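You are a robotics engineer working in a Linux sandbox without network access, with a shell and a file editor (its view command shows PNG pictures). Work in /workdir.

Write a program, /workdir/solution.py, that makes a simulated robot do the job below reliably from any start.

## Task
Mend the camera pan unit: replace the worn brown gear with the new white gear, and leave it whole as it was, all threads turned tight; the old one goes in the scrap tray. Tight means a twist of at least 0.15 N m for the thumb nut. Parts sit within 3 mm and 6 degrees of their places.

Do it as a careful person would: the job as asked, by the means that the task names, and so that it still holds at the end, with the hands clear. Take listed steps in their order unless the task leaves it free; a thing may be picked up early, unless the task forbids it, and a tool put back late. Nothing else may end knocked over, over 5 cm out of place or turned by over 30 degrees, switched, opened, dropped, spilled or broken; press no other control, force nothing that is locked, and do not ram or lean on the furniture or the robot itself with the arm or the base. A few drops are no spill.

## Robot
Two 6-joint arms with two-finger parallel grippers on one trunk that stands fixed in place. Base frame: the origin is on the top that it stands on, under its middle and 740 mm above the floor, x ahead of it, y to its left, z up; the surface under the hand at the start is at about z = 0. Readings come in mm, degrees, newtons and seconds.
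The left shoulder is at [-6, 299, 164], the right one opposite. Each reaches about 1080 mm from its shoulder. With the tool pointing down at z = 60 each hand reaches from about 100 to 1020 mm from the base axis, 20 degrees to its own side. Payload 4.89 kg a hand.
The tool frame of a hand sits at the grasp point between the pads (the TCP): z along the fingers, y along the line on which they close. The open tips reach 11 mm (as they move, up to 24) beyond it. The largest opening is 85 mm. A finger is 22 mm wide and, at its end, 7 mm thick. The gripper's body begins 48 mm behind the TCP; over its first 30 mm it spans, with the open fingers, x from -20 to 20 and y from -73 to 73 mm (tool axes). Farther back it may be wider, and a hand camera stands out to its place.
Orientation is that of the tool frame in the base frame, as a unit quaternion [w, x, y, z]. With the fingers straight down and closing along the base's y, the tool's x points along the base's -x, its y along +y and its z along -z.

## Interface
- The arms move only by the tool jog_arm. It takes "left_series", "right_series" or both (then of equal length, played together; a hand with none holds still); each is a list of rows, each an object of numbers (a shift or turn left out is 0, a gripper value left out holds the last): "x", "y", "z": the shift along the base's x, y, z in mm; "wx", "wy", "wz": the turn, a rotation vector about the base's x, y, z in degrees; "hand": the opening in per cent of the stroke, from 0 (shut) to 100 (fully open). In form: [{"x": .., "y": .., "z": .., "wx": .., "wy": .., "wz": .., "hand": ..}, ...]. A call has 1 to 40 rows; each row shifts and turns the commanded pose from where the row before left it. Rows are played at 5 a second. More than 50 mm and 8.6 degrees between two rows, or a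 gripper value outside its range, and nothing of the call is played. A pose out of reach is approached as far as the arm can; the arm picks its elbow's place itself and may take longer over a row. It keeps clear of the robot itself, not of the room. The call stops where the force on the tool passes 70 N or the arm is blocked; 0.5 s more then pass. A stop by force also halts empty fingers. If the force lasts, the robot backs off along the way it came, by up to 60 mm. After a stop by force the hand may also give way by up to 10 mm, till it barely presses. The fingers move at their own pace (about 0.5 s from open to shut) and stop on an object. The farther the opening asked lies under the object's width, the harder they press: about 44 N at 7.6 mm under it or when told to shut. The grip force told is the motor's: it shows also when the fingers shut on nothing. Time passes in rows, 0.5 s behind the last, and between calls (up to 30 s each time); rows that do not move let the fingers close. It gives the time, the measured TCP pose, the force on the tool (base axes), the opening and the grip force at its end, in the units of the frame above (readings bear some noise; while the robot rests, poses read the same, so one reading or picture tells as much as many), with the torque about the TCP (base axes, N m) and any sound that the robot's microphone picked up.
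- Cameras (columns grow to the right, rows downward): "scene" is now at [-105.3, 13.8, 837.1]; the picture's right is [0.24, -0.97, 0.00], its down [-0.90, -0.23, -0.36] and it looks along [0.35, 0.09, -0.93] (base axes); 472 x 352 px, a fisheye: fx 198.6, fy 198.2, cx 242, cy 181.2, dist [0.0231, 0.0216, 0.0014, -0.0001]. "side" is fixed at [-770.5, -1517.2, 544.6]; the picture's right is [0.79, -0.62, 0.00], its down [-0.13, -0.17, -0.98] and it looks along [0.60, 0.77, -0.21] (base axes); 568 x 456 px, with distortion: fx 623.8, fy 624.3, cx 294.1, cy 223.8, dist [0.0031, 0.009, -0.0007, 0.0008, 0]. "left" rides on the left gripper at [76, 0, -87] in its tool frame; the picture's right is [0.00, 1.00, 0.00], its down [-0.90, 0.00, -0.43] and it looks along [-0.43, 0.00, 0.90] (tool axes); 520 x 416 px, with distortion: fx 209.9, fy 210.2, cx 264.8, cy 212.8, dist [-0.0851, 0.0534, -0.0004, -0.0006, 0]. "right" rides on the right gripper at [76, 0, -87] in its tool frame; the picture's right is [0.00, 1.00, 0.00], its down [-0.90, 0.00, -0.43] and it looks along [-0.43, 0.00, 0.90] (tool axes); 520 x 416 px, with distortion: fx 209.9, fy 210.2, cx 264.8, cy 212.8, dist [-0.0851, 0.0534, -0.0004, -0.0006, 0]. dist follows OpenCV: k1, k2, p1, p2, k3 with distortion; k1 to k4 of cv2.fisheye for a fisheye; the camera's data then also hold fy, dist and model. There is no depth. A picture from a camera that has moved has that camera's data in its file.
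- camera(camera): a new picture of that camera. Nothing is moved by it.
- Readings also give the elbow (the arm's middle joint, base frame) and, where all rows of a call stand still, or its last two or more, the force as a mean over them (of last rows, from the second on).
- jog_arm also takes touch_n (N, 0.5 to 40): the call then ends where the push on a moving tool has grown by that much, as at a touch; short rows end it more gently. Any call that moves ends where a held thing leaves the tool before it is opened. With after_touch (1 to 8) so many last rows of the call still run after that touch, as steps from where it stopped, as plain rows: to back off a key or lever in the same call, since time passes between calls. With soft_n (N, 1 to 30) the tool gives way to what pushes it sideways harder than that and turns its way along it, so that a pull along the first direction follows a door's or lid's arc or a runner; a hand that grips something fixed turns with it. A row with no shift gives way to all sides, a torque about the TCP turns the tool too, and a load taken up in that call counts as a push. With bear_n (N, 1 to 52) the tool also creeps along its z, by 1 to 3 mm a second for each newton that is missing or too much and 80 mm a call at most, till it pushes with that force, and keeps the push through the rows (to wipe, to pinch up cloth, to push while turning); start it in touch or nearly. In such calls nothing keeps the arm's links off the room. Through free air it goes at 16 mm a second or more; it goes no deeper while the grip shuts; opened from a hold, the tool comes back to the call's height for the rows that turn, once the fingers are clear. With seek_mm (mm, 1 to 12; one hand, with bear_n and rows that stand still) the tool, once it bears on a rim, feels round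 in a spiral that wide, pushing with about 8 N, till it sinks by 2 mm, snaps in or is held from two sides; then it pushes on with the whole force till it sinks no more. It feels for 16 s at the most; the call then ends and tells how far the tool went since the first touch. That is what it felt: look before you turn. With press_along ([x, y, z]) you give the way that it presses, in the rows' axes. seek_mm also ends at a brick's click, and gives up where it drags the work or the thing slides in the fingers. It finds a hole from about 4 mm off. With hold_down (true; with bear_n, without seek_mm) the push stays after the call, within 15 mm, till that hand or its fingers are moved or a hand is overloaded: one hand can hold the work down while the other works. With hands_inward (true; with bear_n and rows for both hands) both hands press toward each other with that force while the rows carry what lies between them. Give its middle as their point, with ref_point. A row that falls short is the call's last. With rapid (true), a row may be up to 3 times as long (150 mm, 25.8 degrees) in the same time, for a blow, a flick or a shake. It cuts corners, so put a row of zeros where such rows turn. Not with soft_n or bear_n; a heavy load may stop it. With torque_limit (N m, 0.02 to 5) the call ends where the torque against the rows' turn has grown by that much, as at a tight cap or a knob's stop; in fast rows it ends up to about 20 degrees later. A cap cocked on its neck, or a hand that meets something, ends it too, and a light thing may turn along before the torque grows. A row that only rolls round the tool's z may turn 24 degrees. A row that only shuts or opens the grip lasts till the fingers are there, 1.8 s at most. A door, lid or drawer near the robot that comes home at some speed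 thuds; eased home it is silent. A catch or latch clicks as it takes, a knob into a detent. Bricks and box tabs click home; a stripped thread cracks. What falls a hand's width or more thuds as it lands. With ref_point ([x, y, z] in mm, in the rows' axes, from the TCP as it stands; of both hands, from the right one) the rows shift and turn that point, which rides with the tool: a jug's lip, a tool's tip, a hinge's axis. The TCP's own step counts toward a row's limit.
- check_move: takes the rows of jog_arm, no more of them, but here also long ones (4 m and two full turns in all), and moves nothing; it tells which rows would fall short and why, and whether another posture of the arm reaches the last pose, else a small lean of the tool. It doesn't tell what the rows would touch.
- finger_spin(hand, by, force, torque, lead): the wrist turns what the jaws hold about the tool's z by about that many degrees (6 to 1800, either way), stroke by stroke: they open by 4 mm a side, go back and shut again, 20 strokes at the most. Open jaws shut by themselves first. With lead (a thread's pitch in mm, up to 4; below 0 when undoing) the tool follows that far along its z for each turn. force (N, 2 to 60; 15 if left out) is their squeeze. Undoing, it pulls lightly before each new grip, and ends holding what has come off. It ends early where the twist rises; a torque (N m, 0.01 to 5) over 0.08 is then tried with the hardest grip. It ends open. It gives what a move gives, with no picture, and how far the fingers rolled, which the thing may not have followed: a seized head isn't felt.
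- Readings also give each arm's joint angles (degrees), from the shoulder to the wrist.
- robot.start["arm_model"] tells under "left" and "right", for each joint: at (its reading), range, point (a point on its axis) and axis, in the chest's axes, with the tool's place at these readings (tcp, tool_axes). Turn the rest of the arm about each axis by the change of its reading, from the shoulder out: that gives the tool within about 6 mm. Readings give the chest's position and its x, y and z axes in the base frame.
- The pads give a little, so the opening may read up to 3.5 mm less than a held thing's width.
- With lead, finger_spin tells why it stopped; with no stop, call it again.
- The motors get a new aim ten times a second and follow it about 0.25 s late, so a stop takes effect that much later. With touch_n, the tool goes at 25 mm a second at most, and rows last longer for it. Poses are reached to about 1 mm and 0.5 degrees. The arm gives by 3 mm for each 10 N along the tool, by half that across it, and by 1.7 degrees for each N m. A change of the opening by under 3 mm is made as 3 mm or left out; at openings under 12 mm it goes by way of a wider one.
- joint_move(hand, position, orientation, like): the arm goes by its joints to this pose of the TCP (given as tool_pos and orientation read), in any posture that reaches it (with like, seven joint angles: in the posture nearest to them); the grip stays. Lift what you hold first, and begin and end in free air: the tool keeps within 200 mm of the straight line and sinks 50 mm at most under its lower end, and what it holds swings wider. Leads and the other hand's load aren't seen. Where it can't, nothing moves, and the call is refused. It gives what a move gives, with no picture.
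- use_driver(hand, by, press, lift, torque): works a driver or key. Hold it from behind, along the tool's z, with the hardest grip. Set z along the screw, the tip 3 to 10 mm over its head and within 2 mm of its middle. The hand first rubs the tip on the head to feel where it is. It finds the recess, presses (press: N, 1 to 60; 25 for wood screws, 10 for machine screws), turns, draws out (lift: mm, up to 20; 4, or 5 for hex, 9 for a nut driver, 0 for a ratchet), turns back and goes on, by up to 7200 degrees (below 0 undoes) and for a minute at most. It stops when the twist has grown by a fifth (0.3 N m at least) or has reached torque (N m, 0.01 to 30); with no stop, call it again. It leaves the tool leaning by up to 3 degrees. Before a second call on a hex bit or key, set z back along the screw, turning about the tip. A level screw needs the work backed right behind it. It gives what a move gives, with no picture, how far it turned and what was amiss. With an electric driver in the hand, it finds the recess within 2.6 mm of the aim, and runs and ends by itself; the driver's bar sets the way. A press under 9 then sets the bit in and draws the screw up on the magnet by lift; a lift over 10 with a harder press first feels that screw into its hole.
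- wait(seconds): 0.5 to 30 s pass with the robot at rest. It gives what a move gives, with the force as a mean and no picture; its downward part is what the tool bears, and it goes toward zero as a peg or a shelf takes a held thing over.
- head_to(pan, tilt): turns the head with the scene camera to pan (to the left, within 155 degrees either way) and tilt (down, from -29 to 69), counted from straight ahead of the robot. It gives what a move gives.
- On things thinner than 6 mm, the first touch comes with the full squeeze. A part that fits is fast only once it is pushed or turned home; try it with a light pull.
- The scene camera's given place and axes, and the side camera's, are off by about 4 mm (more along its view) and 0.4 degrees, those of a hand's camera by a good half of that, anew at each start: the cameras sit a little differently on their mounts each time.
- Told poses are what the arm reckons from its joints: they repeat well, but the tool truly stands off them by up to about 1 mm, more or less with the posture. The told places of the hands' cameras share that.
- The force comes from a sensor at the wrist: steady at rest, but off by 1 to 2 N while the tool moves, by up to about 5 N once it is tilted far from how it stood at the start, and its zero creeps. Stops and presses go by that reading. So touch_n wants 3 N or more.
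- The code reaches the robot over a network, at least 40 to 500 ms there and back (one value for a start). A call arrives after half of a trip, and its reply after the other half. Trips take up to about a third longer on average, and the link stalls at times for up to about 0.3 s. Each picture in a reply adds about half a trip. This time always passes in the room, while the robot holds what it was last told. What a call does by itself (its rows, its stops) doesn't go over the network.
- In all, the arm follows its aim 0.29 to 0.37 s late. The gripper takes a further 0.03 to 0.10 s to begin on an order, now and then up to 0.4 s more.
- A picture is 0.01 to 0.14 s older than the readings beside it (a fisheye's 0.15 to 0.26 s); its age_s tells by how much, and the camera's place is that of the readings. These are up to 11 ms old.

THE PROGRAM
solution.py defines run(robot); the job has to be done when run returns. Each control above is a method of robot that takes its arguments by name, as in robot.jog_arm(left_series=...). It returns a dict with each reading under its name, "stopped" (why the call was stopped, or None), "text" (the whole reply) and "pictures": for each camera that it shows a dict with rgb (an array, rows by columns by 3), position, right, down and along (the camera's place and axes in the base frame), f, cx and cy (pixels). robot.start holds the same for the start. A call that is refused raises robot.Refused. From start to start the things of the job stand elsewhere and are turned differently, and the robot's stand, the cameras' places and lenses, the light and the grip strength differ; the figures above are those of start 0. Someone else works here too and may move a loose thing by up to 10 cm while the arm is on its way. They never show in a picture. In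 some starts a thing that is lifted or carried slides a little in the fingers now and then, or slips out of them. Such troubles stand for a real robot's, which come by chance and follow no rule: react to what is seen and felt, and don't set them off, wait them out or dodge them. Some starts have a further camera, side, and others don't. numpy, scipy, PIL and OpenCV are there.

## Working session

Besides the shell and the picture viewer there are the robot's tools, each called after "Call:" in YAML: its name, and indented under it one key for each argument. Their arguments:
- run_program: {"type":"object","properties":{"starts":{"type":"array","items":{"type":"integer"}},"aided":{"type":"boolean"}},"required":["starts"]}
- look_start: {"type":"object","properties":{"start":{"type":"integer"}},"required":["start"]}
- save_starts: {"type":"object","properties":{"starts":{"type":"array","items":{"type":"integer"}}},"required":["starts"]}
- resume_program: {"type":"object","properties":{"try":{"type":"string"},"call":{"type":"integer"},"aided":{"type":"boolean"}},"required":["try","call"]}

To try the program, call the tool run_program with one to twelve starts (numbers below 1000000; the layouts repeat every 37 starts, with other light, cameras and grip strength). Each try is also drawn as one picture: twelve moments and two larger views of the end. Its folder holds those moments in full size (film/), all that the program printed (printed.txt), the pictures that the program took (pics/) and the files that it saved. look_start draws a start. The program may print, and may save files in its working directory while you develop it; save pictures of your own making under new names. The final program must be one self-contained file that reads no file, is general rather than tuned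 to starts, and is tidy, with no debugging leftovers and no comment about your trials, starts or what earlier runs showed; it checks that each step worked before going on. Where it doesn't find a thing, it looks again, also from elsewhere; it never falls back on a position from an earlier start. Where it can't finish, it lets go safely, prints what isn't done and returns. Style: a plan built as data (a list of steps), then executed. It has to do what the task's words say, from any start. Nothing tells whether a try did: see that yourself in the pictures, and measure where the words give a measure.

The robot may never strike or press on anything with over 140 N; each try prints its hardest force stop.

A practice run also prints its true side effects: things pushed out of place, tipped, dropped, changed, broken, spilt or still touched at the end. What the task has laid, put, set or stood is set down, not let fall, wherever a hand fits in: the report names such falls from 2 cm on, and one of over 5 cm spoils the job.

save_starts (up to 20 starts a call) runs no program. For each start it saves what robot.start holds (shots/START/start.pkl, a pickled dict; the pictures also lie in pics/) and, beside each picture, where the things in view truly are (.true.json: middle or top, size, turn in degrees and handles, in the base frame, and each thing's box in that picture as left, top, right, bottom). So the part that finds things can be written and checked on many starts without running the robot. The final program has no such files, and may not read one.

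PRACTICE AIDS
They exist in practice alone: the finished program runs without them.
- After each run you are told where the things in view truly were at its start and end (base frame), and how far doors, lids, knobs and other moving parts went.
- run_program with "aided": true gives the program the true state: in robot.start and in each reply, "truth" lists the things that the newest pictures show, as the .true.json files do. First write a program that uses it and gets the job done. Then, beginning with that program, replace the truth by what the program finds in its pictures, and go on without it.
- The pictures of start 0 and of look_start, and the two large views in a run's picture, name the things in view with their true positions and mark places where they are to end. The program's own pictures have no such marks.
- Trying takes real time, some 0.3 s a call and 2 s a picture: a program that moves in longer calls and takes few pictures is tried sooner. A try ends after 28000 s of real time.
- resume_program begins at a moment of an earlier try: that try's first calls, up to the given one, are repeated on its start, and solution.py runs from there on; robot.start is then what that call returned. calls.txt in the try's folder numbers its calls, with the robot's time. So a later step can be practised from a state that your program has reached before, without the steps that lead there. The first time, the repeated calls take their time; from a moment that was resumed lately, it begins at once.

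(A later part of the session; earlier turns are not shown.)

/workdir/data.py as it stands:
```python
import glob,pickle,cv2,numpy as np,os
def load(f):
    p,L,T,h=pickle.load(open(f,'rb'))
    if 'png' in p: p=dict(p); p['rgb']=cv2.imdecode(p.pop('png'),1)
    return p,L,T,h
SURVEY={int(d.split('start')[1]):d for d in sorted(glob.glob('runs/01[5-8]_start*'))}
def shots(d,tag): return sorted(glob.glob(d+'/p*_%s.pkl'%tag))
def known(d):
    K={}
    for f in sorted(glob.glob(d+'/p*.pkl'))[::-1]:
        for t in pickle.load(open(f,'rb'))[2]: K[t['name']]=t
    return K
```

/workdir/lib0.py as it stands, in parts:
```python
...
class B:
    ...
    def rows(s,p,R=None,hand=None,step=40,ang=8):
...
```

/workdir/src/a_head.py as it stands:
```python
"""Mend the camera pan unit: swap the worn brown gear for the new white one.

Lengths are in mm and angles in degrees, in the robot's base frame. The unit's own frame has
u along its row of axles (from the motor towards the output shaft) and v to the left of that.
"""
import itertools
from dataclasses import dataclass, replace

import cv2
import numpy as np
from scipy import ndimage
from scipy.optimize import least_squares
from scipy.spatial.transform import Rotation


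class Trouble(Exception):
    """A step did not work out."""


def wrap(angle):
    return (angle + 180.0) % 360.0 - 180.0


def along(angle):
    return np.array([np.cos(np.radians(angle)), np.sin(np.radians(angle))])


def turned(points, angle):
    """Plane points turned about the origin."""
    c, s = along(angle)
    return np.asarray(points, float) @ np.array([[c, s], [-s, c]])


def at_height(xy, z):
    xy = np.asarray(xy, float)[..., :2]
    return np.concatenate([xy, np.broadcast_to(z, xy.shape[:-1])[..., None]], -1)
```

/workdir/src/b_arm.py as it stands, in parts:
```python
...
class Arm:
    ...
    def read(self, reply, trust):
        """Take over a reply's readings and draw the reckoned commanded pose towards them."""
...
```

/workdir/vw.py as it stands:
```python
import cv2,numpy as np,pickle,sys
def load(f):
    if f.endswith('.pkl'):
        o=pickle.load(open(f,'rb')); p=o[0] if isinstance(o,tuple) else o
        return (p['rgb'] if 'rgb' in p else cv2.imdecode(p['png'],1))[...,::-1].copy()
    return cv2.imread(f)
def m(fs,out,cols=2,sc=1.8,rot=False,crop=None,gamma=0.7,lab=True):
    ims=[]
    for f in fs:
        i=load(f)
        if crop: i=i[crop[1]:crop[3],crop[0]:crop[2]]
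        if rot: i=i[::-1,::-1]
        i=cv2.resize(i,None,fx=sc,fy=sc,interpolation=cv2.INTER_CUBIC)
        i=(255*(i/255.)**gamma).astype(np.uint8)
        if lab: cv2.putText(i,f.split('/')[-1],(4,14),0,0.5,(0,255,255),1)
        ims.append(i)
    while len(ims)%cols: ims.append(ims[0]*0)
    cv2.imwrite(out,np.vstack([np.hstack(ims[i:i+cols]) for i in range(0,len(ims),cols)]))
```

View /workdir/v/a.png

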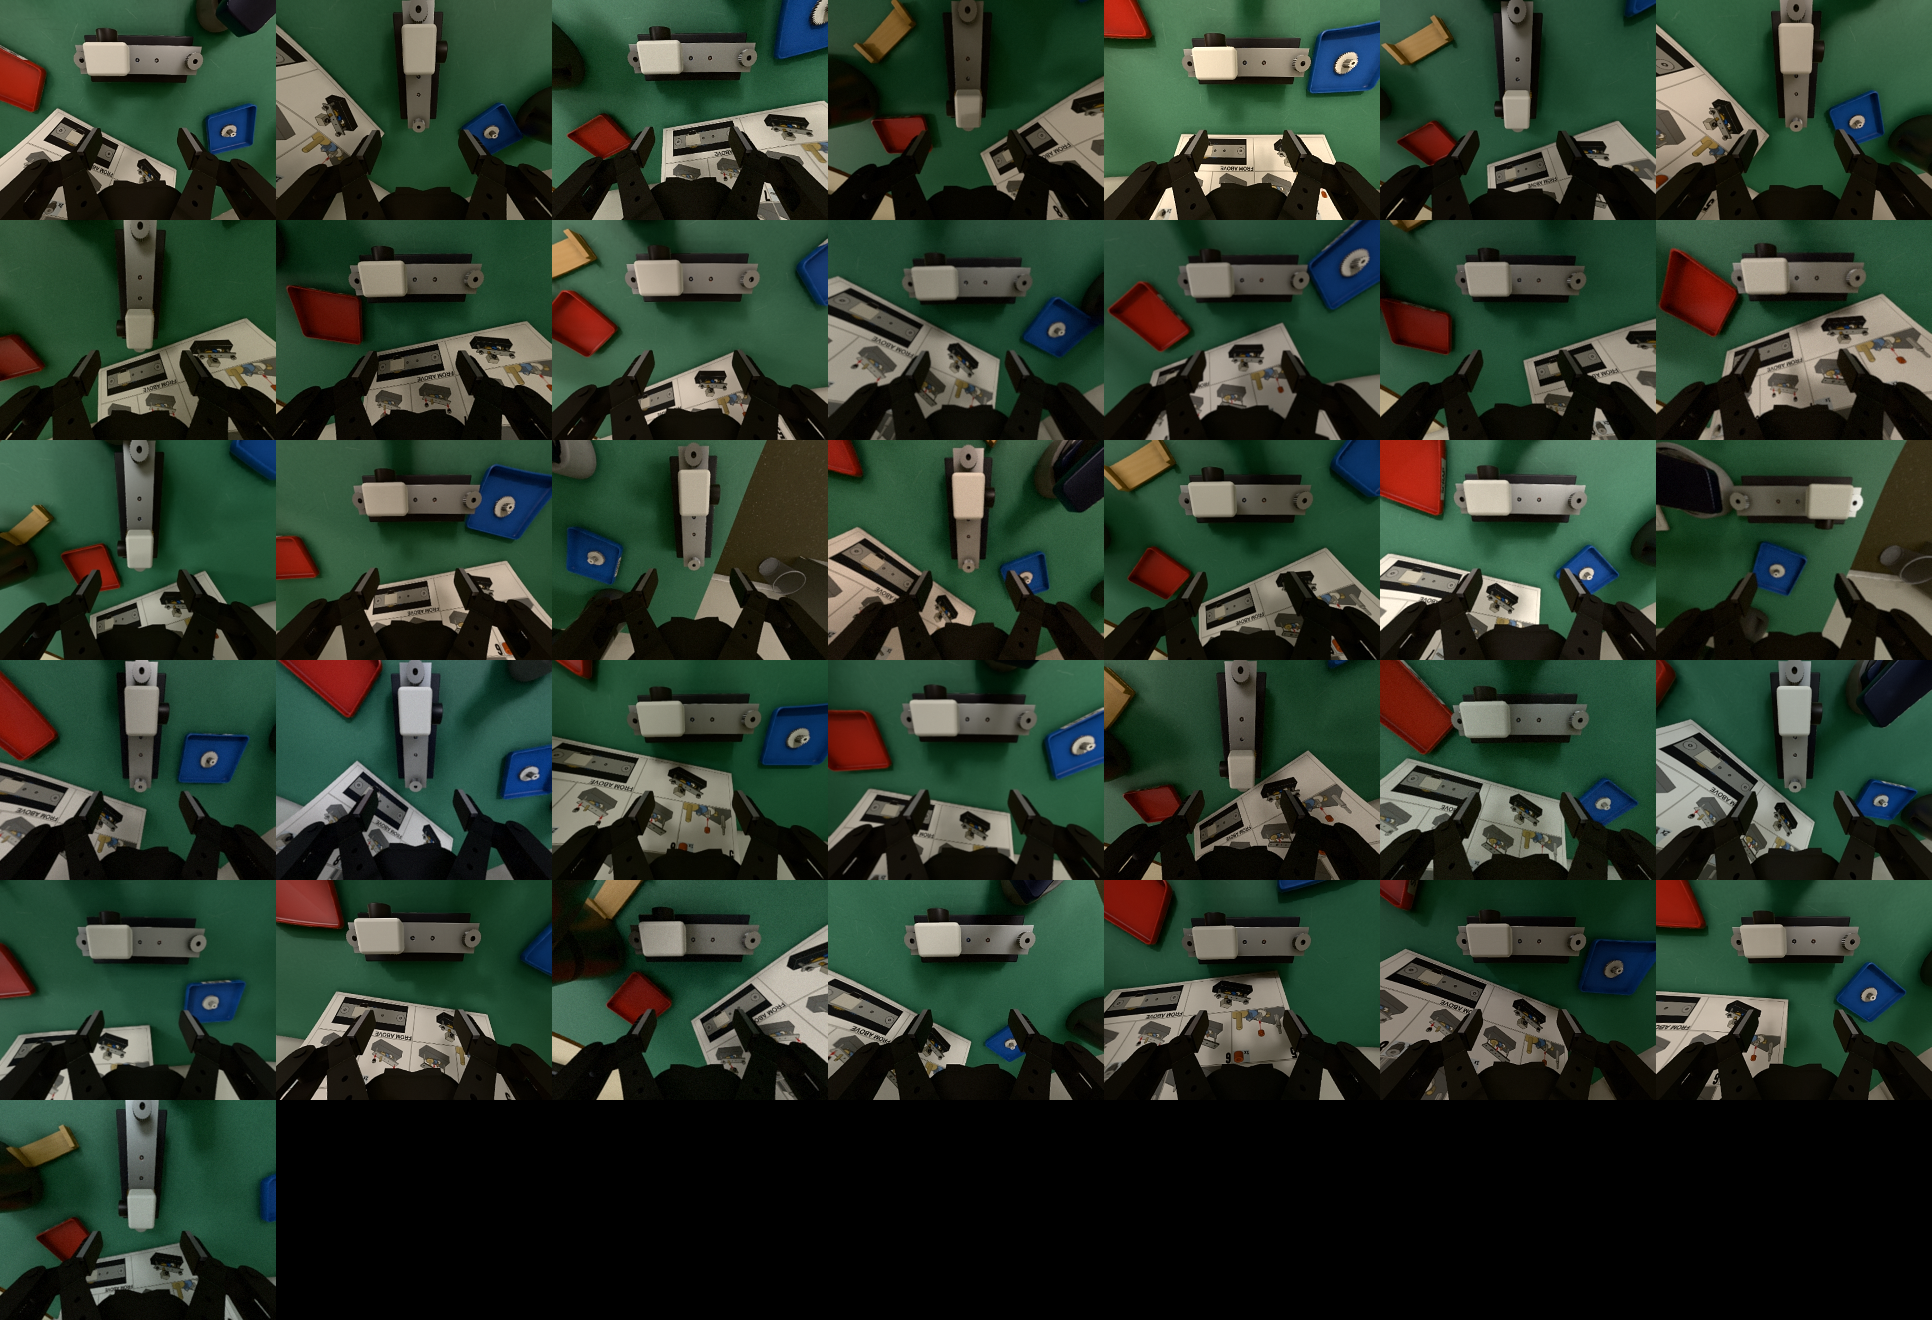

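```bash
cd /workdir && python3 -c "
from vw import m
from data import *
fs=[]
for s,t in [(3,'unit2'),(12,'unit1'),(20,'unit1'),(30,'unit1'),(33,'unit1'),(8,'unit1')]: fs+=shots(SURVEY[s],t)
m(fs,'v/a.png',cols=2,sc=3,gamma=0.5,crop=(110,40,430,190))
"
```

```text
(no output)
```

View /workdir/v/a.png

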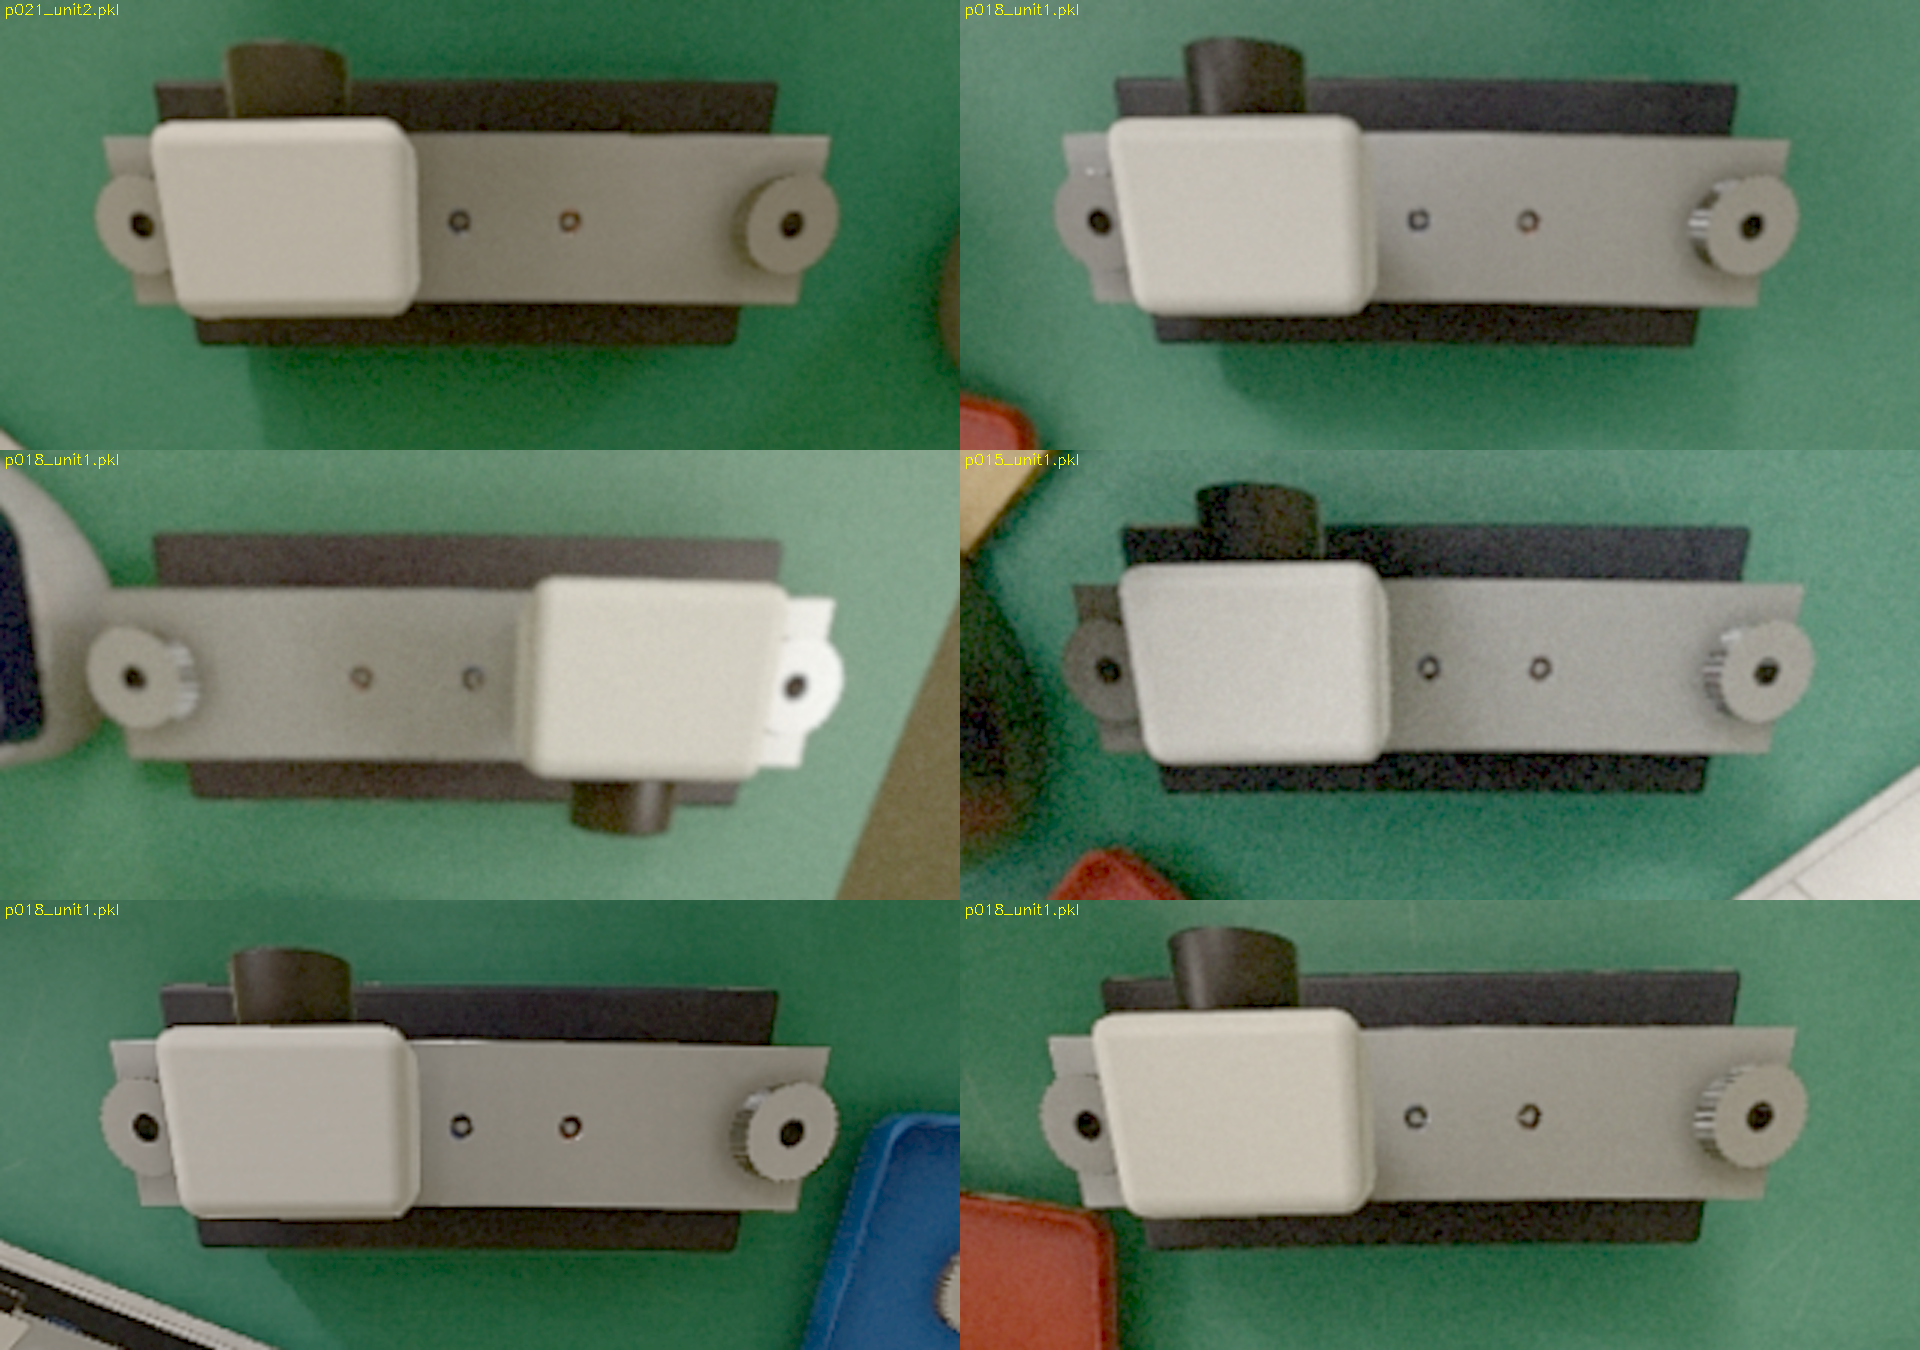

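```bash
cd /workdir && cat > src/c_view.py <<'EOF'


# -------------------------------------------------------------------------------------- pictures

@dataclass(frozen=True)
class Pose:
    """Where an upright thing stands: its axis, its turn and the height of its foot."""
    x: float
    y: float
    yaw: float = 0.0
    z: float = 0.0

    @property
    def xy(self):
        return np.array([self.x, self.y])

    def place(self, points):
        points = np.asarray(points, float)
        return at_height(turned(points[..., :2], self.yaw) + self.xy, points[..., 2] + self.z)

    def local(self, points):
        return turned(np.asarray(points, float)[..., :2] - self.xy, -self.yaw)


class View:
    """A picture with its camera: `axes` has the picture's right, down and line of sight as rows."""

    def __init__(self, picture):
        self.lens = picture
        self.rgb = picture["rgb"].astype(np.float32)
        self.position = np.array(picture["position"], float)
        self.axes = np.array([picture["right"], picture["down"], picture["along"]], float)

    def pixels(self, points):
        lens, k = self.lens, self.lens["dist"]
        ray = (points - self.position) @ self.axes.T
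        x, y = np.moveaxis(ray[..., :2] / np.maximum(ray[..., 2:], 1e-3), -1, 0)
        r2 = np.minimum(x * x + y * y, 1e4)
        if lens["model"] == "fisheye":
            angle = np.arctan(np.sqrt(r2))
            gain = angle * np.polyval([*k[::-1], 1.0], angle ** 2) / np.maximum(np.sqrt(r2), 1e-9)
            x, y = x * gain, y * gain
        else:
            gain = 1 + r2 * (k[0] + r2 * (k[1] + r2 * k[4]))
            x, y = (x * gain + 2 * k[2] * x * y + k[3] * (r2 + 2 * x * x),
                    y * gain + 2 * k[3] * x * y + k[2] * (r2 + 2 * y * y))
        return np.stack([lens["f"] * x + lens["cx"], lens["fy"] * y + lens["cy"]], -1)

    def sample(self, points, image=None):
        """What the picture (or an image laid over it) shows at these points; NaN outside it."""
        image = self.rgb if image is None else image
        pixels = np.clip(self.pixels(points), -9, 9999).astype(np.float32).reshape(len(points), -1, 2)
        values = cv2.remap(image, pixels, None, cv2.INTER_LINEAR, borderValue=(np.nan,) * 4)
        return values.reshape(points.shape[:-1] + image.shape[2:])

    def rays(self, points):
        return (points - self.position) @ self.axes.T

    def on_plane(self, rays, z):
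        way = rays @ self.axes
        return self.position + way * ((z - self.position[2]) / way[..., 2])[..., None]


# An outline is an array of short edge pieces in a thing's own frame: x, y, z, outward nx, ny.

def rectangle(length, width, z, corner=3.0, centre=(0.0, 0.0), pitch=4.0):
    pieces = []
    for side, (half, depth) in enumerate([(width / 2, length / 2), (length / 2, width / 2)] * 2):
        span = half - corner - pitch / 2
        for t in np.linspace(-span, span, max(2, round(2 * span / pitch) + 1)):
            pieces.append([*(turned([depth, t], 90 * side) + centre), z, *along(90 * side)])
    return np.array(pieces)


def circle(diameter, z, centre=(0.0, 0.0), count=24):
    outward = along(np.arange(count) * 360.0 / count).T
    return np.c_[outward * diameter / 2 + centre, np.full(count, z), outward]


def find_edges(view, outline, pose, reach, smear=2.0):
    """The strongest edge within `reach` of each piece: the pieces that have one, and its rays."""
    step = 0.2
    offsets = np.arange(-reach - 2.0, reach + 2.01, step)
    points, outward = pose.place(outline[:, :3]), at_height(turned(outline[:, 3:], pose.yaw), 0.0)
    sideways = np.cross([0.0, 0.0, 1.0], outward)
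    grid = (points[:, None, None] + offsets[:, None, None] * outward[:, None, None]
            + np.linspace(-smear, smear, 5)[:, None] * sideways[:, None, None])
    profile = view.sample(grid).mean(2)
    slope = ndimage.gaussian_filter1d(np.nan_to_num(profile), 0.55 / step, axis=1, order=1) / step
    strength = np.linalg.norm(slope, axis=2)
    peak = 10 + strength[:, 10:-10].argmax(1)
    before, top, after = (strength[np.arange(len(peak)), peak + i] for i in (-1, 0, 1))
    found = np.isfinite(profile).all((1, 2)) & (top > np.maximum(before, after)) & (top > 2.0)
    shift = offsets[peak] + step * 0.5 * (before - after) / np.minimum(before - 2 * top + after, -1e-6)
    return outline[found], view.rays(points + shift[:, None] * outward)[found]


def misfit(view, pieces, rays, pose):
    """How far outside its piece of the outline each found edge lies."""
    seen = pose.local(view.on_plane(rays, pieces[:, 2] + pose.z))
    return ((seen - pieces[:, :2]) * pieces[:, 3:]).sum(1)
EOF
cat > t1.py <<'EOF'
exec(open('src/a_head.py').read()+open('src/b_arm.py').read()+open('src/c_view.py').read())
from data import *
a_=np.radians(25.5); M0=np.array([[0,1,0],[-np.cos(a_),0,-np.sin(a_)],[-np.sin(a_),0,np.cos(a_)]])
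def q2R(q): return Rotation.from_quat([q[1],q[2],q[3],q[0]]).as_matrix()
def fit(view,outline,pose,groups):
    g=np.zeros(2)
    for reach in (6,3,1.5):
        pc,rays=find_edges(view,outline,pose,reach)
        G=np.c_[np.abs(pc[:,3]),np.abs(pc[:,4])]
        f=lambda p:misfit(view,pc,rays,Pose(*p[:3]))-G@p[3:]
        s=least_squares(f,[pose.x,pose.y,pose.yaw,*g],loss='cauchy',f_scale=reach/6)
        pose=Pose(*s.x[:3]); g=s.x[3:]
    return pose,g,np.mean(np.abs(s.fun)<.4)*len(pc)/len(outline),np.median(np.abs(s.fun))
HO=rectangle(190,80,44); HO=HO[(np.abs(HO[:,1])>28)&~((HO[:,0]>20)&(HO[:,0]<75)&(HO[:,1]<0))]
PL=rectangle(184,40,84,1); PL=PL[((np.abs(PL[:,0])<91)&((PL[:,0]<10)))|((np.abs(PL[:,1])>11)&(np.abs(PL[:,0])>91))]
if __name__=='__main__':
  for s in [0,3,4,12,20,30,33]:
    d=SURVEY[s]; K=known(d); H=K['pan unit housing']; print('start',s,H['centre'],H['yaw'])
    for f in shots(d,'unit*'):
        p,L,T,h=load(f); v=View(p); R=q2R(L[h+'_orientation']); t=np.array(L[h+'_tool_pos'])
        o='%-10s %s'%(f.split('_')[-1][:-4],np.round(v.position-t-R@[76,0,-87],1))
        for mode in 'AB':
            if mode=='B': v.position=t+R@[76,0,-87]
            for O in (HO,PL):
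                po,g,q,md=fit(v,O,Pose(*H['centre'][:2],H['yaw']),0)
                o+=' | %5.2f %5.2f %5.2f'%(po.x-H['centre'][0],po.y-H['centre'][1],po.yaw-H['yaw'])+(' g%5.2f %5.2f q%.2f'%(*g,q) if mode=='B' else '')
        print(o)
EOF
python3 t1.py
```

```text
start 0 [167.0, -79.0, 48.0] -59.0
unithigh   [0.2 0.2 0.4] |  0.57 -2.54 -0.62 |  0.21 -2.63 -0.60 | -12.76 19.60 -0.61 g-27.26 -0.97 q0.44 | -0.02 -2.86 -0.59 g-1.29  0.18 q0.97
unit0      [ 0.2 -0.1  0.5] | -115.45 194.29 -0.64 | -46.89 77.99 -0.94 | 80.91 -141.11 -0.64 g-2.49 -1.13 q0.70 | -14.41 22.23 -0.63 g38.47 -0.21 q0.69
unit1      [0.4 0.3 0.4] | 795.94 -1355.71 -0.54 | -0.24 -1.67 -0.62 | 808.68 -1378.17 -0.54 g-2.14 -1.02 q0.84 | -0.61 -1.97 -0.62 g-1.53 -0.24 q0.95
unit2      [0.2 0.6 0.5] | 605.78 -1032.23 -0.66 | -0.77  3.84 -0.65 | -435.65 746.14 -0.66 g-2.23 -1.15 q0.73 | 50.67 -82.32  0.02 g31.52 -0.08 q0.50
unit3      [-0.3  0.1  0.3] | 523.77 -891.76 -0.62 |  0.08  1.30 -0.64 | -93.84 162.24 -0.62 g-2.31 -1.24 q0.64 | 48.11 -80.22 -0.64 g92.82 -0.22 q0.88
unithigh2  [-0.1  0.6  0.5] | -0.14 -2.31 -0.58 | -0.20 -2.18 -0.72 | -0.05 -2.94 -0.57 g-1.03 -0.89 q0.69 | -0.12 -2.79 -0.72 g-1.24  0.06 q0.97
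start 3 [192.0, -149.0, 48.0] -34.0
unithigh   [ 0.8 -0.1  0.2] |  0.28 -1.10  0.13 |  0.11 -1.16  0.05 | -0.44 -0.97  0.20 g-1.25 -0.79 q0.59 | -0.65 -1.12  0.04 g-0.29  0.40 q0.91
unit0      [-0.2  0.2  0.5] | -0.90  0.79 -0.11 | -0.81  0.69 -0.08 | -48.58 33.03 -0.10 g-1.74 -0.71 q0.66 | -0.63  0.52 -0.08 g-0.78  0.03 q1.00
unit1      [ 0.8 -0.3  0.2] |  0.76 -1.23 -0.16 | 170.70 -116.98 -0.04 | -3.40  1.33 -0.16 g 0.03 -0.94 q0.73 | 110.09 -74.83  0.21 g 5.99  0.18 q0.22
unit2      [ 0.5 -0.   0.3] |  0.33 -0.34 -0.07 | -0.08 -0.48 -0.00 | -0.14 -0.37 -0.08 g-1.55 -0.85 q0.84 | -0.62 -0.45  0.00 g-0.70  0.08 q1.00
unit3      [0.  0.4 0.4] |  0.63  0.59 -0.08 | -23.97 16.51 -0.23 | -4.16  3.42 -0.07 g-7.40 -1.13 q0.56 | -126.87 86.40 -0.03 g 0.04 -0.07 q0.10
unithigh2  [ 0.6 -0.   0.7] |  0.08 -1.22  0.10 | -0.02 -1.41 -0.08 | -0.63 -1.22  0.09 g-1.43 -1.06 q0.59 | -0.72 -1.43 -0.08 g-0.29  0.50 q0.90
start 4 [234.0, 0.0, 48.0] -87.0
unithigh   [ 0.2 -0.1  0.6] |  0.71  2.65  0.33 |  0.76  2.41  0.33 |  0.45  2.61  0.34 g-1.81 -0.83 q0.67 |  0.49  2.47  0.34 g-1.12  0.05 q0.97
unit0      [ 0.2 -0.4  0.6] |  7.89 -107.43  0.24 |  0.04 31.65  0.22 | -26.11 489.70  0.24 g-2.51 -1.13 q0.79 | -0.43 36.06  0.21 g-16.69 -0.19 q0.83
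unit1      [ 0.4 -0.   0.2] | -270.11 4483.58  0.48 |  2.50  1.70  0.18 |  2.60  0.73  0.41 g-2.51 -0.81 q0.62 | -1.86 72.46  0.18 g69.22 -0.26 q0.90
unit2      [ 0.2 -0.1  0.3] |  6.77 -122.83  0.31 | -5.70 97.81  1.62 | 121.80 -2111.31  0.32 g-2.60 -1.19 q0.71 |  4.50 -90.50 -0.39 g-2.90 -0.41 q0.57
unit3      [-0.  -0.1  0.7] | -0.29 -13.19  0.31 | -0.97 -0.59  0.22 | -23.99 393.85  0.34 g-2.39 -1.08 q0.74 | -10.55 170.21  0.22 g-1.80 -0.31 q0.86
unithigh2  [ 0.6 -0.1  0.4] | -123.91 2158.86  0.33 |  1.00  2.48  0.28 | -25.27 449.18  0.32 g-1.83 -1.04 q0.42 |  0.40  2.50  0.28 g-1.11  0.03 q0.95
start 12 [211.0, -89.0, 48.0] -113.0
unithigh   [ 0.1  0.2 -0.1] | 31.38 72.59 -0.19 | -0.15 -0.50 -0.30 | -272.91 -637.62 -0.19 g-2.03 -1.14 q0.81 | -0.23 -0.64 -0.32 g-0.77  0.41 q0.91
unit0      [-0.4  0.   0.4] | 34.68 84.17 -0.40 | 68.09 161.44 -5.10 | -143.72 -329.24 -0.38 g-2.52 -1.25 q0.80 | -0.93  0.14 -0.27 g-1.08 -0.06 q0.93
unit1      [ 0.2 -0.   0.4] | -82.18 -191.20 -0.25 | -0.15 -0.50 -0.37 | 51.88 121.32 -0.25 g-2.37 -1.27 q0.84 | -0.35 -0.48 -0.37 g-1.35 -0.11 q0.97
unit2      [0.1 0.6 0.2] | -71.19 -165.34 -0.36 | -74.78 -173.99 -0.27 | 65.96 151.77 -0.36 g-2.55 -1.26 q0.85 | -83.74 -195.10 -0.28 g210.92 -0.03 qnan
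unit3      [-0.2 -0.4  0.1] |  1.96  6.68 -0.26 | -0.52  1.02 -0.18 |  3.97 11.29 -0.26 g-2.26 -1.04 q0.85 | -0.33  1.41 -0.18 g-1.35 -0.03 q0.98
unithigh2  [0.7 0.4 0.5] | -180.15 -424.00 -0.09 |  0.28 -0.30 -0.28 | -45.75 -107.60 -0.09 g-2.09 -1.20 q0.69 | -0.42 -0.72 -0.27 g-0.68  0.40 q0.93
start 20 [180.0, 4.0, 48.0] 8.0
unithigh   [-1.   0.3 -0.9] | -0.49 -1.28 -0.63 |  0.06 -1.49 -0.68 |  0.54 -1.62 -0.63 g-0.89 -0.54 q0.66 |  1.09 -1.86 -0.70 g 0.89  0.74 q0.95
unit0      [-1.3  0.6 -0.2] | -3.19  0.62 -0.58 | -9.10 -0.04 -0.62 | -1.94  0.05 -0.58 g-0.19 -0.65 q0.92 |  4.97  0.96 -0.70 g-2.48  0.47 q0.81
unit1      [-0.8  0.3 -0.4] | -0.80 -1.72 -0.53 | -0.31 -1.84 -0.60 |  0.02 -1.98 -0.53 g-0.42 -0.57 q0.86 |  0.51 -2.10 -0.60 g 0.35  0.41 q0.97
unit2      [-1.1  0.6 -0.7] |  0.72  0.20 -0.61 | -153.66 -59.56  1.05 |  1.89 -0.36 -0.60 g-0.90 -0.50 q0.92 | 34.95  3.78 -0.69 g25.91  0.52 q0.88
unit3      [-1.   0.6 -0.6] | -0.68  2.56 -0.66 | -0.80  2.59 -0.75 |  0.27  2.01 -0.66 g-0.53 -0.61 q0.90 |  0.14  2.04 -0.74 g 0.88  0.44 q0.98
unithigh2  [-1.2  0.3 -0.5] | -0.25 -1.29 -0.61 | -0.03 -1.72 -0.69 |  1.03 -1.58 -0.60 g-0.65 -0.48 q0.56 |  1.23 -2.03 -0.70 g 0.74  0.75 q0.97
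start 30 [193.0, -234.0, 48.0] -128.0
unithigh   [-0.4 -0.  -0.1] | -2.59  0.73  0.08 | -2.52  0.99 -0.10 | -2.19  0.73  0.09 g-1.52 -1.15 q0.74 | -2.13  1.00 -0.10 g-0.34  0.46 q0.93
unit1      [-0.1 -0.1  0.4] | -0.01  2.60  0.08 |  0.35  2.57  0.01 |  0.09  2.71  0.09 g-1.44 -0.91 q0.91 |  0.43  2.65  0.01 g-0.59  0.18 q1.00
unit2      [-0.1  0.5  0.3] | 588.24 758.46  0.08 | -0.17  3.35  0.05 | -439.94 -561.78  0.07 g-1.81 -1.03 q0.83 | -306.02 -389.07  0.02 g491.91  0.18 qnan
unit3      [-0.2  0.4  0.2] | -0.42 -2.56  0.07 | -0.67 -2.65 -0.01 | -0.24 -2.95  0.06 g-1.40 -0.95 q0.93 | -0.45 -3.00 -0.01 g-0.23  0.06 q1.00
unithigh2  [-0.2  0.4  0. ] | -2.62  0.85  0.05 | -2.35  1.34  0.00 | -2.43  0.41  0.05 g-1.30 -0.95 q0.73 | -2.15  0.91  0.01 g-0.24  0.42 q0.86
start 33 [265.0, 54.0, 48.0] -64.0
unithigh   [0.3 0.  0.6] |  0.52  0.79 -0.43 |  0.77 -0.54 -0.55 | 87.59 -182.77 -0.45 g-1.92 -1.15 q0.52 |  0.38 -0.64 -0.54 g-1.15 -0.02 q0.97
unit0      [ 0.1 -0.6  0.5] | 972.51 -2051.57 -0.63 |  3.28 -8.29 -0.68 | 560.18 -1181.41 -0.62 g-2.74 -1.22 q0.69 | -5.67 11.20 -0.57 g11.89 -0.32 q0.55
unit1      [ 0.3 -0.1  0.2] | 458.14 -960.81 -0.55 | 92.48 -191.70 -0.45 | 487.73 -1023.30 -0.54 g-2.53 -1.21 q0.81 | 54.39 -112.60 -0.45 g-1.83 -0.36 q0.81
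unit2      [ 0.2 -0.1  0.7] | 103.57 -215.74 -0.57 | 16.54 -33.81 -0.81 | 179.78 -376.70 -0.59 g-2.74 -1.32 q0.72 | -5.23 12.15 -0.80 g-0.88 -0.34 q0.84
unit3      [ 0.2 -0.7  0.5] | -303.35 632.40 -0.40 | -0.33 -0.47 -0.61 | -39.82 82.81 -0.41 g-2.29 -1.25 q0.66 | 77.70 -164.53 -0.61 g-1.81 -0.36 q0.86
unithigh2  [ 0.3 -0.5  0.3] |  0.50  0.33 -0.41 |  0.81 -0.67 -0.58 |  0.97 -0.97 -0.42 g-2.56 -1.08 q0.74 |  0.44 -0.23 -0.58 g-1.02  0.00 q0.95
numpy/_core/fromnumeric.py:3860: RuntimeWarning: Mean of empty slice.
  return _methods._mean(a, axis=axis, dtype=dtype,
numpy/_core/_methods.py:144: RuntimeWarning: invalid value encountered in scalar divide
  ret = ret.dtype.type(ret / rcount)
```

```bash
cd /workdir && python3 - <<'EOF'
s=open('src/c_view.py').read()
s=s.replace('''    def __init__(self, picture):
        self.lens = picture
        self.rgb = picture["rgb"].astype(np.float32)
        self.position = np.array(picture["position"], float)
        self.axes = np.array([picture["right"], picture["down"], picture["along"]], float)

    def pixels(self, points):
        lens, k = self.lens, self.lens["dist"]
        ray = (points - self.position) @ self.axes.T
''','''    def __init__(self, picture):
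        self.lens = picture
        self.rgb = picture["rgb"].astype(np.float32)
        self.position = np.array(picture["position"], float)
        self.axes = np.array([picture["right"], picture["down"], picture["along"]], float)
        self.zoom = np.ones(3)

    def rays(self, points):
        return (points - self.position) @ self.axes.T * self.zoom

    def on_plane(self, rays, z):
        way = rays / self.zoom @ self.axes
        return self.position + way * ((z - self.position[2]) / way[..., 2])[..., None]

    def pixels(self, points):
        lens, k = self.lens, self.lens["dist"]
        ray = self.rays(points)
''')
a=s.index("    def rays(self, points):\n        return (points - self.position) @ self.axes.T\n"); b=s.index("# An outline is")
s=s[:a]+'''
class HandView(View):
    """A hand camera's picture, placed from the tool's pose and the camera's mount.

    A mount is seven numbers: how the camera is shifted and turned from where it is meant to sit
    on the tool, and by how many per cent its focal length differs.
    """

    SEAT = np.array([76.0, 0.0, -87.0])
    SEAT_AXES = Rotation.from_euler("y", -25.5, degrees=True).apply([[0, 1, 0], [-1, 0, 0], [0, 0, 1]])
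    MOUNT_SPREAD = np.array([1.5, 1.5, 1.5, 0.3, 0.3, 0.3, 1.0])

    def __init__(self, picture, tool_pos, mount):
        super().__init__(picture)
        self.tool_pos, self.told_axes = tool_pos, self.axes
        self.remount(mount)

    def remount(self, mount):
        self.position = self.tool_pos + self.told_axes.T @ self.SEAT_AXES @ (self.SEAT + mount[:3])
        self.axes = Rotation.from_rotvec(mount[3:6], degrees=True).as_matrix() @ self.told_axes
        self.zoom = np.array([1 + mount[6] / 100, 1 + mount[6] / 100, 1.0])


'''+s[b:]
s+='''

def fit_outline(view, outline, pose, reach=6.0, turns=True):
    """Refine a pose on a picture's edges; also gives the share of the outline that was confirmed."""
    guess = np.array([pose.x, pose.y, pose.yaw, 0.0])
    for reach in (reach, reach / 2, 1.5):
        pieces, rays = find_edges(view, outline, Pose(*guess[:3], pose.z), reach)
        start = guess.copy()

        def errors(p):
            held = (p - [*start[:3], 0.0]) * [0.02, 0.02, 0.02 if turns else 100.0, 0.5]
            return np.r_[misfit(view, pieces, rays, Pose(*p[:3], pose.z)) - p[3], held]

        solution = least_squares(errors, guess, loss="cauchy", f_scale=reach / 6)
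        guess = solution.x
    return Pose(*guess[:3], pose.z), (np.abs(solution.fun[:-4]) < 0.6).sum() / len(outline)


def fit_mount(views, outlines, pose, mount):
    """The mount and the poses of the outlines that agree best with pictures from several sides."""
    count = len(outlines)
    guess = np.r_[mount, np.tile([pose.x, pose.y, pose.yaw, 0.0], count)]
    starts = []
    for view in views:
        view.remount(mount)
        starts.append([fit_outline(view, np.vstack(outlines), pose)[0]] * count)
    for reach in (2.0, 1.2):
        edges = [[find_edges(view, outline, p, reach) for outline, p in zip(outlines, poses)]
                 for view, poses in zip(views, starts)]

        def errors(p):
            things = p[7:].reshape(count, 4)
            out = [0.3 * p[:7] / HandView.MOUNT_SPREAD, 0.3 * things[:, 3], (things[1:, :3] - things[0, :3]).ravel()]
            for view, found in zip(views, edges):
                view.remount(p[:7])
                out += [misfit(view, *e, Pose(*t[:3])) - t[3] for e, t in zip(found, things)]
            return np.concatenate(out)

        guess = least_squares(errors, guess, loss="soft_l1", f_scale=0.3).x
        solution = least_squares(errors, guess, loss="cauchy", f_scale=0.3)
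        guess = solution.x
        errors(guess)
        starts = [[Pose(*t[:3]) for t in guess[7:].reshape(count, 4)]] * len(views)
    return guess, np.median(np.abs(solution.fun))
'''
open('src/c_view.py','w').write(s)
EOF
cat > t2.py <<'EOF'
exec(open('src/a_head.py').read()+open('src/b_arm.py').read()+open('src/c_view.py').read())
from data import *
import time
np.set_printoptions(precision=2,suppress=True,linewidth=200,floatmode='fixed')
def hv(f,m=np.zeros(7)):
    p,L,T,h=load(f); return HandView(p,np.array(L[h+'_tool_pos']),m)
HO=rectangle(188,78,44,corner=1,pitch=3); HO=HO[(np.abs(HO[:,1])>27)&~((HO[:,0]>20)&(HO[:,0]<75)&(HO[:,1]<0))]
PL=rectangle(184,40,84,1,pitch=3); PL=PL[((np.abs(PL[:,0])<91)&((PL[:,0]<5)))|((np.abs(PL[:,1])>11)&(np.abs(PL[:,0])>91))]
NB=np.vstack([circle(6.5,101,(u,0),12) for u in(-78,78)])
M={}
for s,d in sorted(SURVEY.items()):
    K=known(d); H=K['pan unit housing']; P=Pose(*H['centre'][:2],H['yaw'])
    vs=[hv(f) for f in shots(d,'unit?')+shots(d,'unithigh')]
    t0=time.time(); g,md=fit_mount(vs,[HO,PL],P,np.zeros(7)); t0=time.time()-t0
    M[s]=g[:7]
    Hp=Pose(*g[7:10]); e=[]
    for f in shots(d,'unit*'):
        po,q=fit_outline(hv(f,g[:7]),HO,Hp); e.append([*Hp.local(po.xy),po.yaw-Hp.yaw,q])
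    e=np.array(e)
    print(s,len(vs),g[:7],'H',g[7:11]-[P.x,P.y,P.yaw,0],'P',np.r_[Hp.local(g[11:13]),g[13]-g[9],g[14]],'md %.2f %.1fs'%(md,t0),'max',np.abs(e[:,:3]).max(0),'q%.2f'%e[:,3].min())
pickle.dump(M,open('mounts.pkl','wb'))
EOF
python3 t2.py
```

```text
0 5 [-1.03  0.24 -3.70  0.08 -0.28  0.04 -0.08] H [ 0.02 -0.25 -0.47  0.46] P [ 0.13 -0.05 -0.00  0.24] md 0.15 0.3s max [0.16 0.45 0.11] q0.67
1 4 [-1.66 -3.57  0.39 -0.06  0.15 -0.35 -0.09] H [ 0.42 -0.18  0.16  0.38] P [-0.04  0.07 -0.02  0.12] md 0.13 0.2s max [0.15 0.09 0.13] q0.88
2 5 [-0.46  1.71 -5.53  0.48  0.24 -0.39 -0.12] H [-0.65  0.39  0.06  0.47] P [ 0.08 -0.01 -0.08  0.19] md 0.15 0.3s max [0.36 0.31 0.10] q0.79
3 5 [ 0.16 -0.74 -1.62  0.26 -0.38  0.20 -0.48] H [-0.44  0.22  0.30  0.41] P [-0.01 -0.26 -0.03  0.41] md 0.16 0.3s max [0.38 0.39 0.17] q0.61
4 5 [ 1.57 -1.50 -4.02  0.04 -0.10 -0.13 -0.24] H [0.41 0.84 0.27 0.53] P [-0.06 -0.02 -0.11  0.27] md 0.15 0.3s max [0.22 0.21 0.10] q0.76
5 5 [-0.56  2.93 -0.69  0.12 -0.24  0.55 -0.01] H [ 0.04 -0.17  0.29  0.52] P [-0.09 -0.11 -0.12  0.27] md 0.12 0.3s max [0.44 0.22 0.18] q0.79
6 4 [-0.41 -0.17 -1.43  0.28 -0.26  0.06  0.26] H [ 0.26 -0.50 -0.06  0.36] P [-0.03 -0.09 -0.01  0.19] md 0.12 0.2s max [0.09 0.22 0.04] q0.89
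7 4 [-3.44 -0.52  2.99 -0.13 -0.41  0.55 -0.22] H [-0.03  0.22  0.25  0.37] P [-0.05 -0.09  0.03  0.25] md 0.16 0.2s max [0.24 0.14 0.12] q0.56
8 5 [-1.00 -0.95  1.42  0.17 -0.20 -0.24 -0.10] H [-0.48 -0.54  0.59  0.42] P [-0.07 -0.01 -0.03  0.22] md 0.12 0.3s max [0.18 0.22 0.07] q0.90
9 4 [-1.75 -1.20  1.18  0.10 -0.07 -0.18 -0.17] H [-0.36 -0.20  0.07  0.32] P [-0.00 -0.00 -0.04  0.27] md 0.15 0.2s max [0.22 0.72 0.14] q0.77
10 5 [ 2.68  1.17 -4.74  0.20 -0.06  0.05  0.24] H [0.53 0.92 0.36 0.37] P [-0.12 -0.13  0.03  0.70] md 0.17 0.3s max [0.26 1.00 0.24] q0.52
11 5 [ 1.57  0.69 -2.35  0.43 -0.10 -0.11 -0.19] H [-0.28 -0.26  0.16  0.18] P [-0.07 -0.19 -0.17  0.52] md 0.16 0.3s max [0.22 0.27 0.07] q0.90
12 5 [ 1.11 -0.02 -3.46  0.29 -0.12 -0.21 -0.25] H [-0.42  0.28 -0.41  0.43] P [-0.11  0.01 -0.02  0.41] md 0.13 0.3s max [0.21 0.08 0.12] q0.93
13 5 [-2.08 -2.90 -0.57  0.17 -0.21  0.23 -0.15] H [0.34 0.18 0.48 0.30] P [-0.05 -0.13 -0.05  0.53] md 0.18 0.3s max [0.12 0.18 0.09] q0.76
14 4 [-0.46  0.57 -2.47  0.19 -0.37 -0.03 -0.54] H [-0.10 -0.00  0.27  0.56] P [-0.21 -0.01 -0.06  0.43] md 0.15 0.3s max [0.30 0.15 0.13] q0.63
15 5 [-0.45  0.24 -4.84  0.23  0.17  0.20  0.27] H [-0.22 -0.26  0.63  0.32] P [ 0.09 -0.10 -0.09  0.34] md 0.17 0.3s max [0.41 0.29 0.10] q0.78
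16 5 [ 2.62 -1.81 -8.19  0.24 -0.31  0.33 -0.34] H [-0.03  0.01  1.11  0.42] P [-0.04 -0.16 -0.02  0.34] md 0.17 0.3s max [0.27 0.22 0.16] q0.78
17 4 [ 4.11 -0.27 -5.40  0.14  0.11 -0.52  0.55] H [ 0.59 -0.03 -0.15  0.04] P [-0.01 -0.00  0.01  0.25] md 0.17 0.3s max [0.65 0.34 0.30] q0.65
18 5 [ 0.44 -1.75  0.58  0.10 -0.14 -0.31  0.40] H [ 0.77 -0.34 -0.14  0.38] P [-0.02 -0.09  0.01  0.30] md 0.13 0.3s max [0.21 0.13 0.10] q0.91
19 5 [-2.40 -0.85 -1.42  0.09 -0.37  0.42 -0.20] H [ 0.98 -0.50  0.06  0.59] P [0.01 0.02 0.01 0.49] md 0.14 0.3s max [1.26 1.41 0.09] q0.78
20 5 [ 2.60  0.70  0.08  0.13 -0.08  0.37  0.22] H [ 0.11  0.12 -0.23  0.34] P [ 0.06 -0.06 -0.09  0.46] md 0.14 0.3s max [0.20 0.18 0.06] q0.81
21 5 [ 1.64 -1.26 -2.48  0.15 -0.07  0.11  0.46] H [-0.18 -0.80 -0.34  0.25] P [-0.03 -0.05 -0.02  0.37] md 0.16 0.3s max [0.39 0.46 0.11] q0.86
22 4 [ 1.44  1.14 -2.50  0.44 -0.18 -0.12 -0.49] H [-0.50 -0.05 -0.11  0.31] P [-0.10 -0.05 -0.01  0.36] md 0.14 0.2s max [0.42 0.08 0.12] q0.81
23 5 [-1.36 -1.10  1.24  0.13 -0.08  0.12 -0.56] H [ 0.08 -0.60  0.60  0.47] P [-0.03 -0.06  0.02  0.43] md 0.17 0.3s max [0.51 0.24 0.10] q0.83
24 5 [-2.04 -0.99  1.80  0.30 -0.20  0.07 -0.30] H [ 1.42 -0.23 -0.34  0.29] P [-0.12 -0.29 -0.02  0.58] md 0.17 0.3s max [0.18 0.41 0.09] q0.80
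25 5 [-0.03  2.06 -2.15  0.18 -0.25 -0.18  0.29] H [0.07 0.21 0.34 0.44] P [ 0.03 -0.07  0.04  0.22] md 0.14 0.3s max [0.13 0.25 0.11] q0.63
26 5 [-0.05  0.39  0.99  0.25 -0.16  0.28 -0.14] H [0.53 2.42 0.75 0.84] P [-0.28 -0.13 -0.03  0.73] md 0.15 0.3s max [0.41 0.24 0.11] q0.72
27 5 [ 0.97  0.83 -0.84  0.40 -0.07 -0.74 -0.06] H [ 0.10 -0.82 -0.74  0.25] P [-0.17 -0.05 -0.02  0.23] md 0.13 0.3s max [0.34 0.07 0.14] q0.91
28 5 [ 1.74 -1.25 -3.09  0.13 -0.20  0.57 -0.06] H [0.39 0.28 0.06 0.15] P [ 0.06 -0.31 -0.12  0.46] md 0.16 0.3s max [0.66 0.31 0.08] q0.89
29 5 [-2.03  2.36  0.75  0.13 -0.17 -0.10 -0.11] H [-0.47 -0.54 -0.07  0.45] P [ 0.07 -0.18 -0.11  0.27] md 0.16 0.3s max [0.23 0.51 0.07] q0.75
30 4 [-1.08 -2.83 -1.02  0.24 -0.38  0.47 -0.58] H [ 0.06 -0.09  0.67  0.34] P [-0.11  0.03 -0.10  0.41] md 0.16 0.3s max [0.19 0.12 0.04] q0.88
31 5 [-0.64 -2.31 -1.57  0.19 -0.15 -0.14 -0.29] H [ 0.42  0.84 -0.02  0.44] P [ 0.07 -0.15  0.07  0.18] md 0.15 0.3s max [0.32 0.22 0.14] q0.80
32 5 [ 1.16 -2.21 -2.75  0.21 -0.44  0.02 -0.57] H [-0.62  0.40  0.97  0.52] P [ 0.00 -0.03 -0.00  0.24] md 0.16 0.3s max [0.42 0.29 0.07] q0.83
33 5 [ 0.72  0.11 -3.82  0.13 -0.30  0.60 -0.06] H [0.14 0.16 0.16 0.30] P [-0.10 -0.20 -0.07  0.13] md 0.15 0.3s max [0.31 0.20 0.14] q0.78
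34 5 [ 0.32 -0.03 -2.61  0.17 -0.29  0.05 -0.38] H [ 0.06 -0.44  0.13  0.63] P [-0.00 -0.03  0.05  0.27] md 0.17 0.3s max [0.95 1.22 0.12] q0.75
35 5 [-0.18 -1.17  0.12  0.16 -0.22  0.06  0.32] H [-0.64  0.40 -0.14  0.47] P [ 0.08 -0.08  0.02  0.40] md 0.15 0.3s max [0.33 0.05 0.16] q0.67
36 5 [-3.52 -1.19  0.13  0.22  0.04  0.10 -0.02] H [ 0.27 -0.54 -0.05  0.10] P [ 0.02 -0.03  0.03  0.48] md 0.19 0.3s max [0.41 0.08 0.11] q0.71
38 4 [ 2.54 -0.18 -0.60  0.16 -0.30  0.14 -0.39] H [0.27 0.02 0.57 0.40] P [-0.11  0.00 -0.01  0.20] md 0.11 0.2s max [0.65 0.24 0.10] q0.89
```

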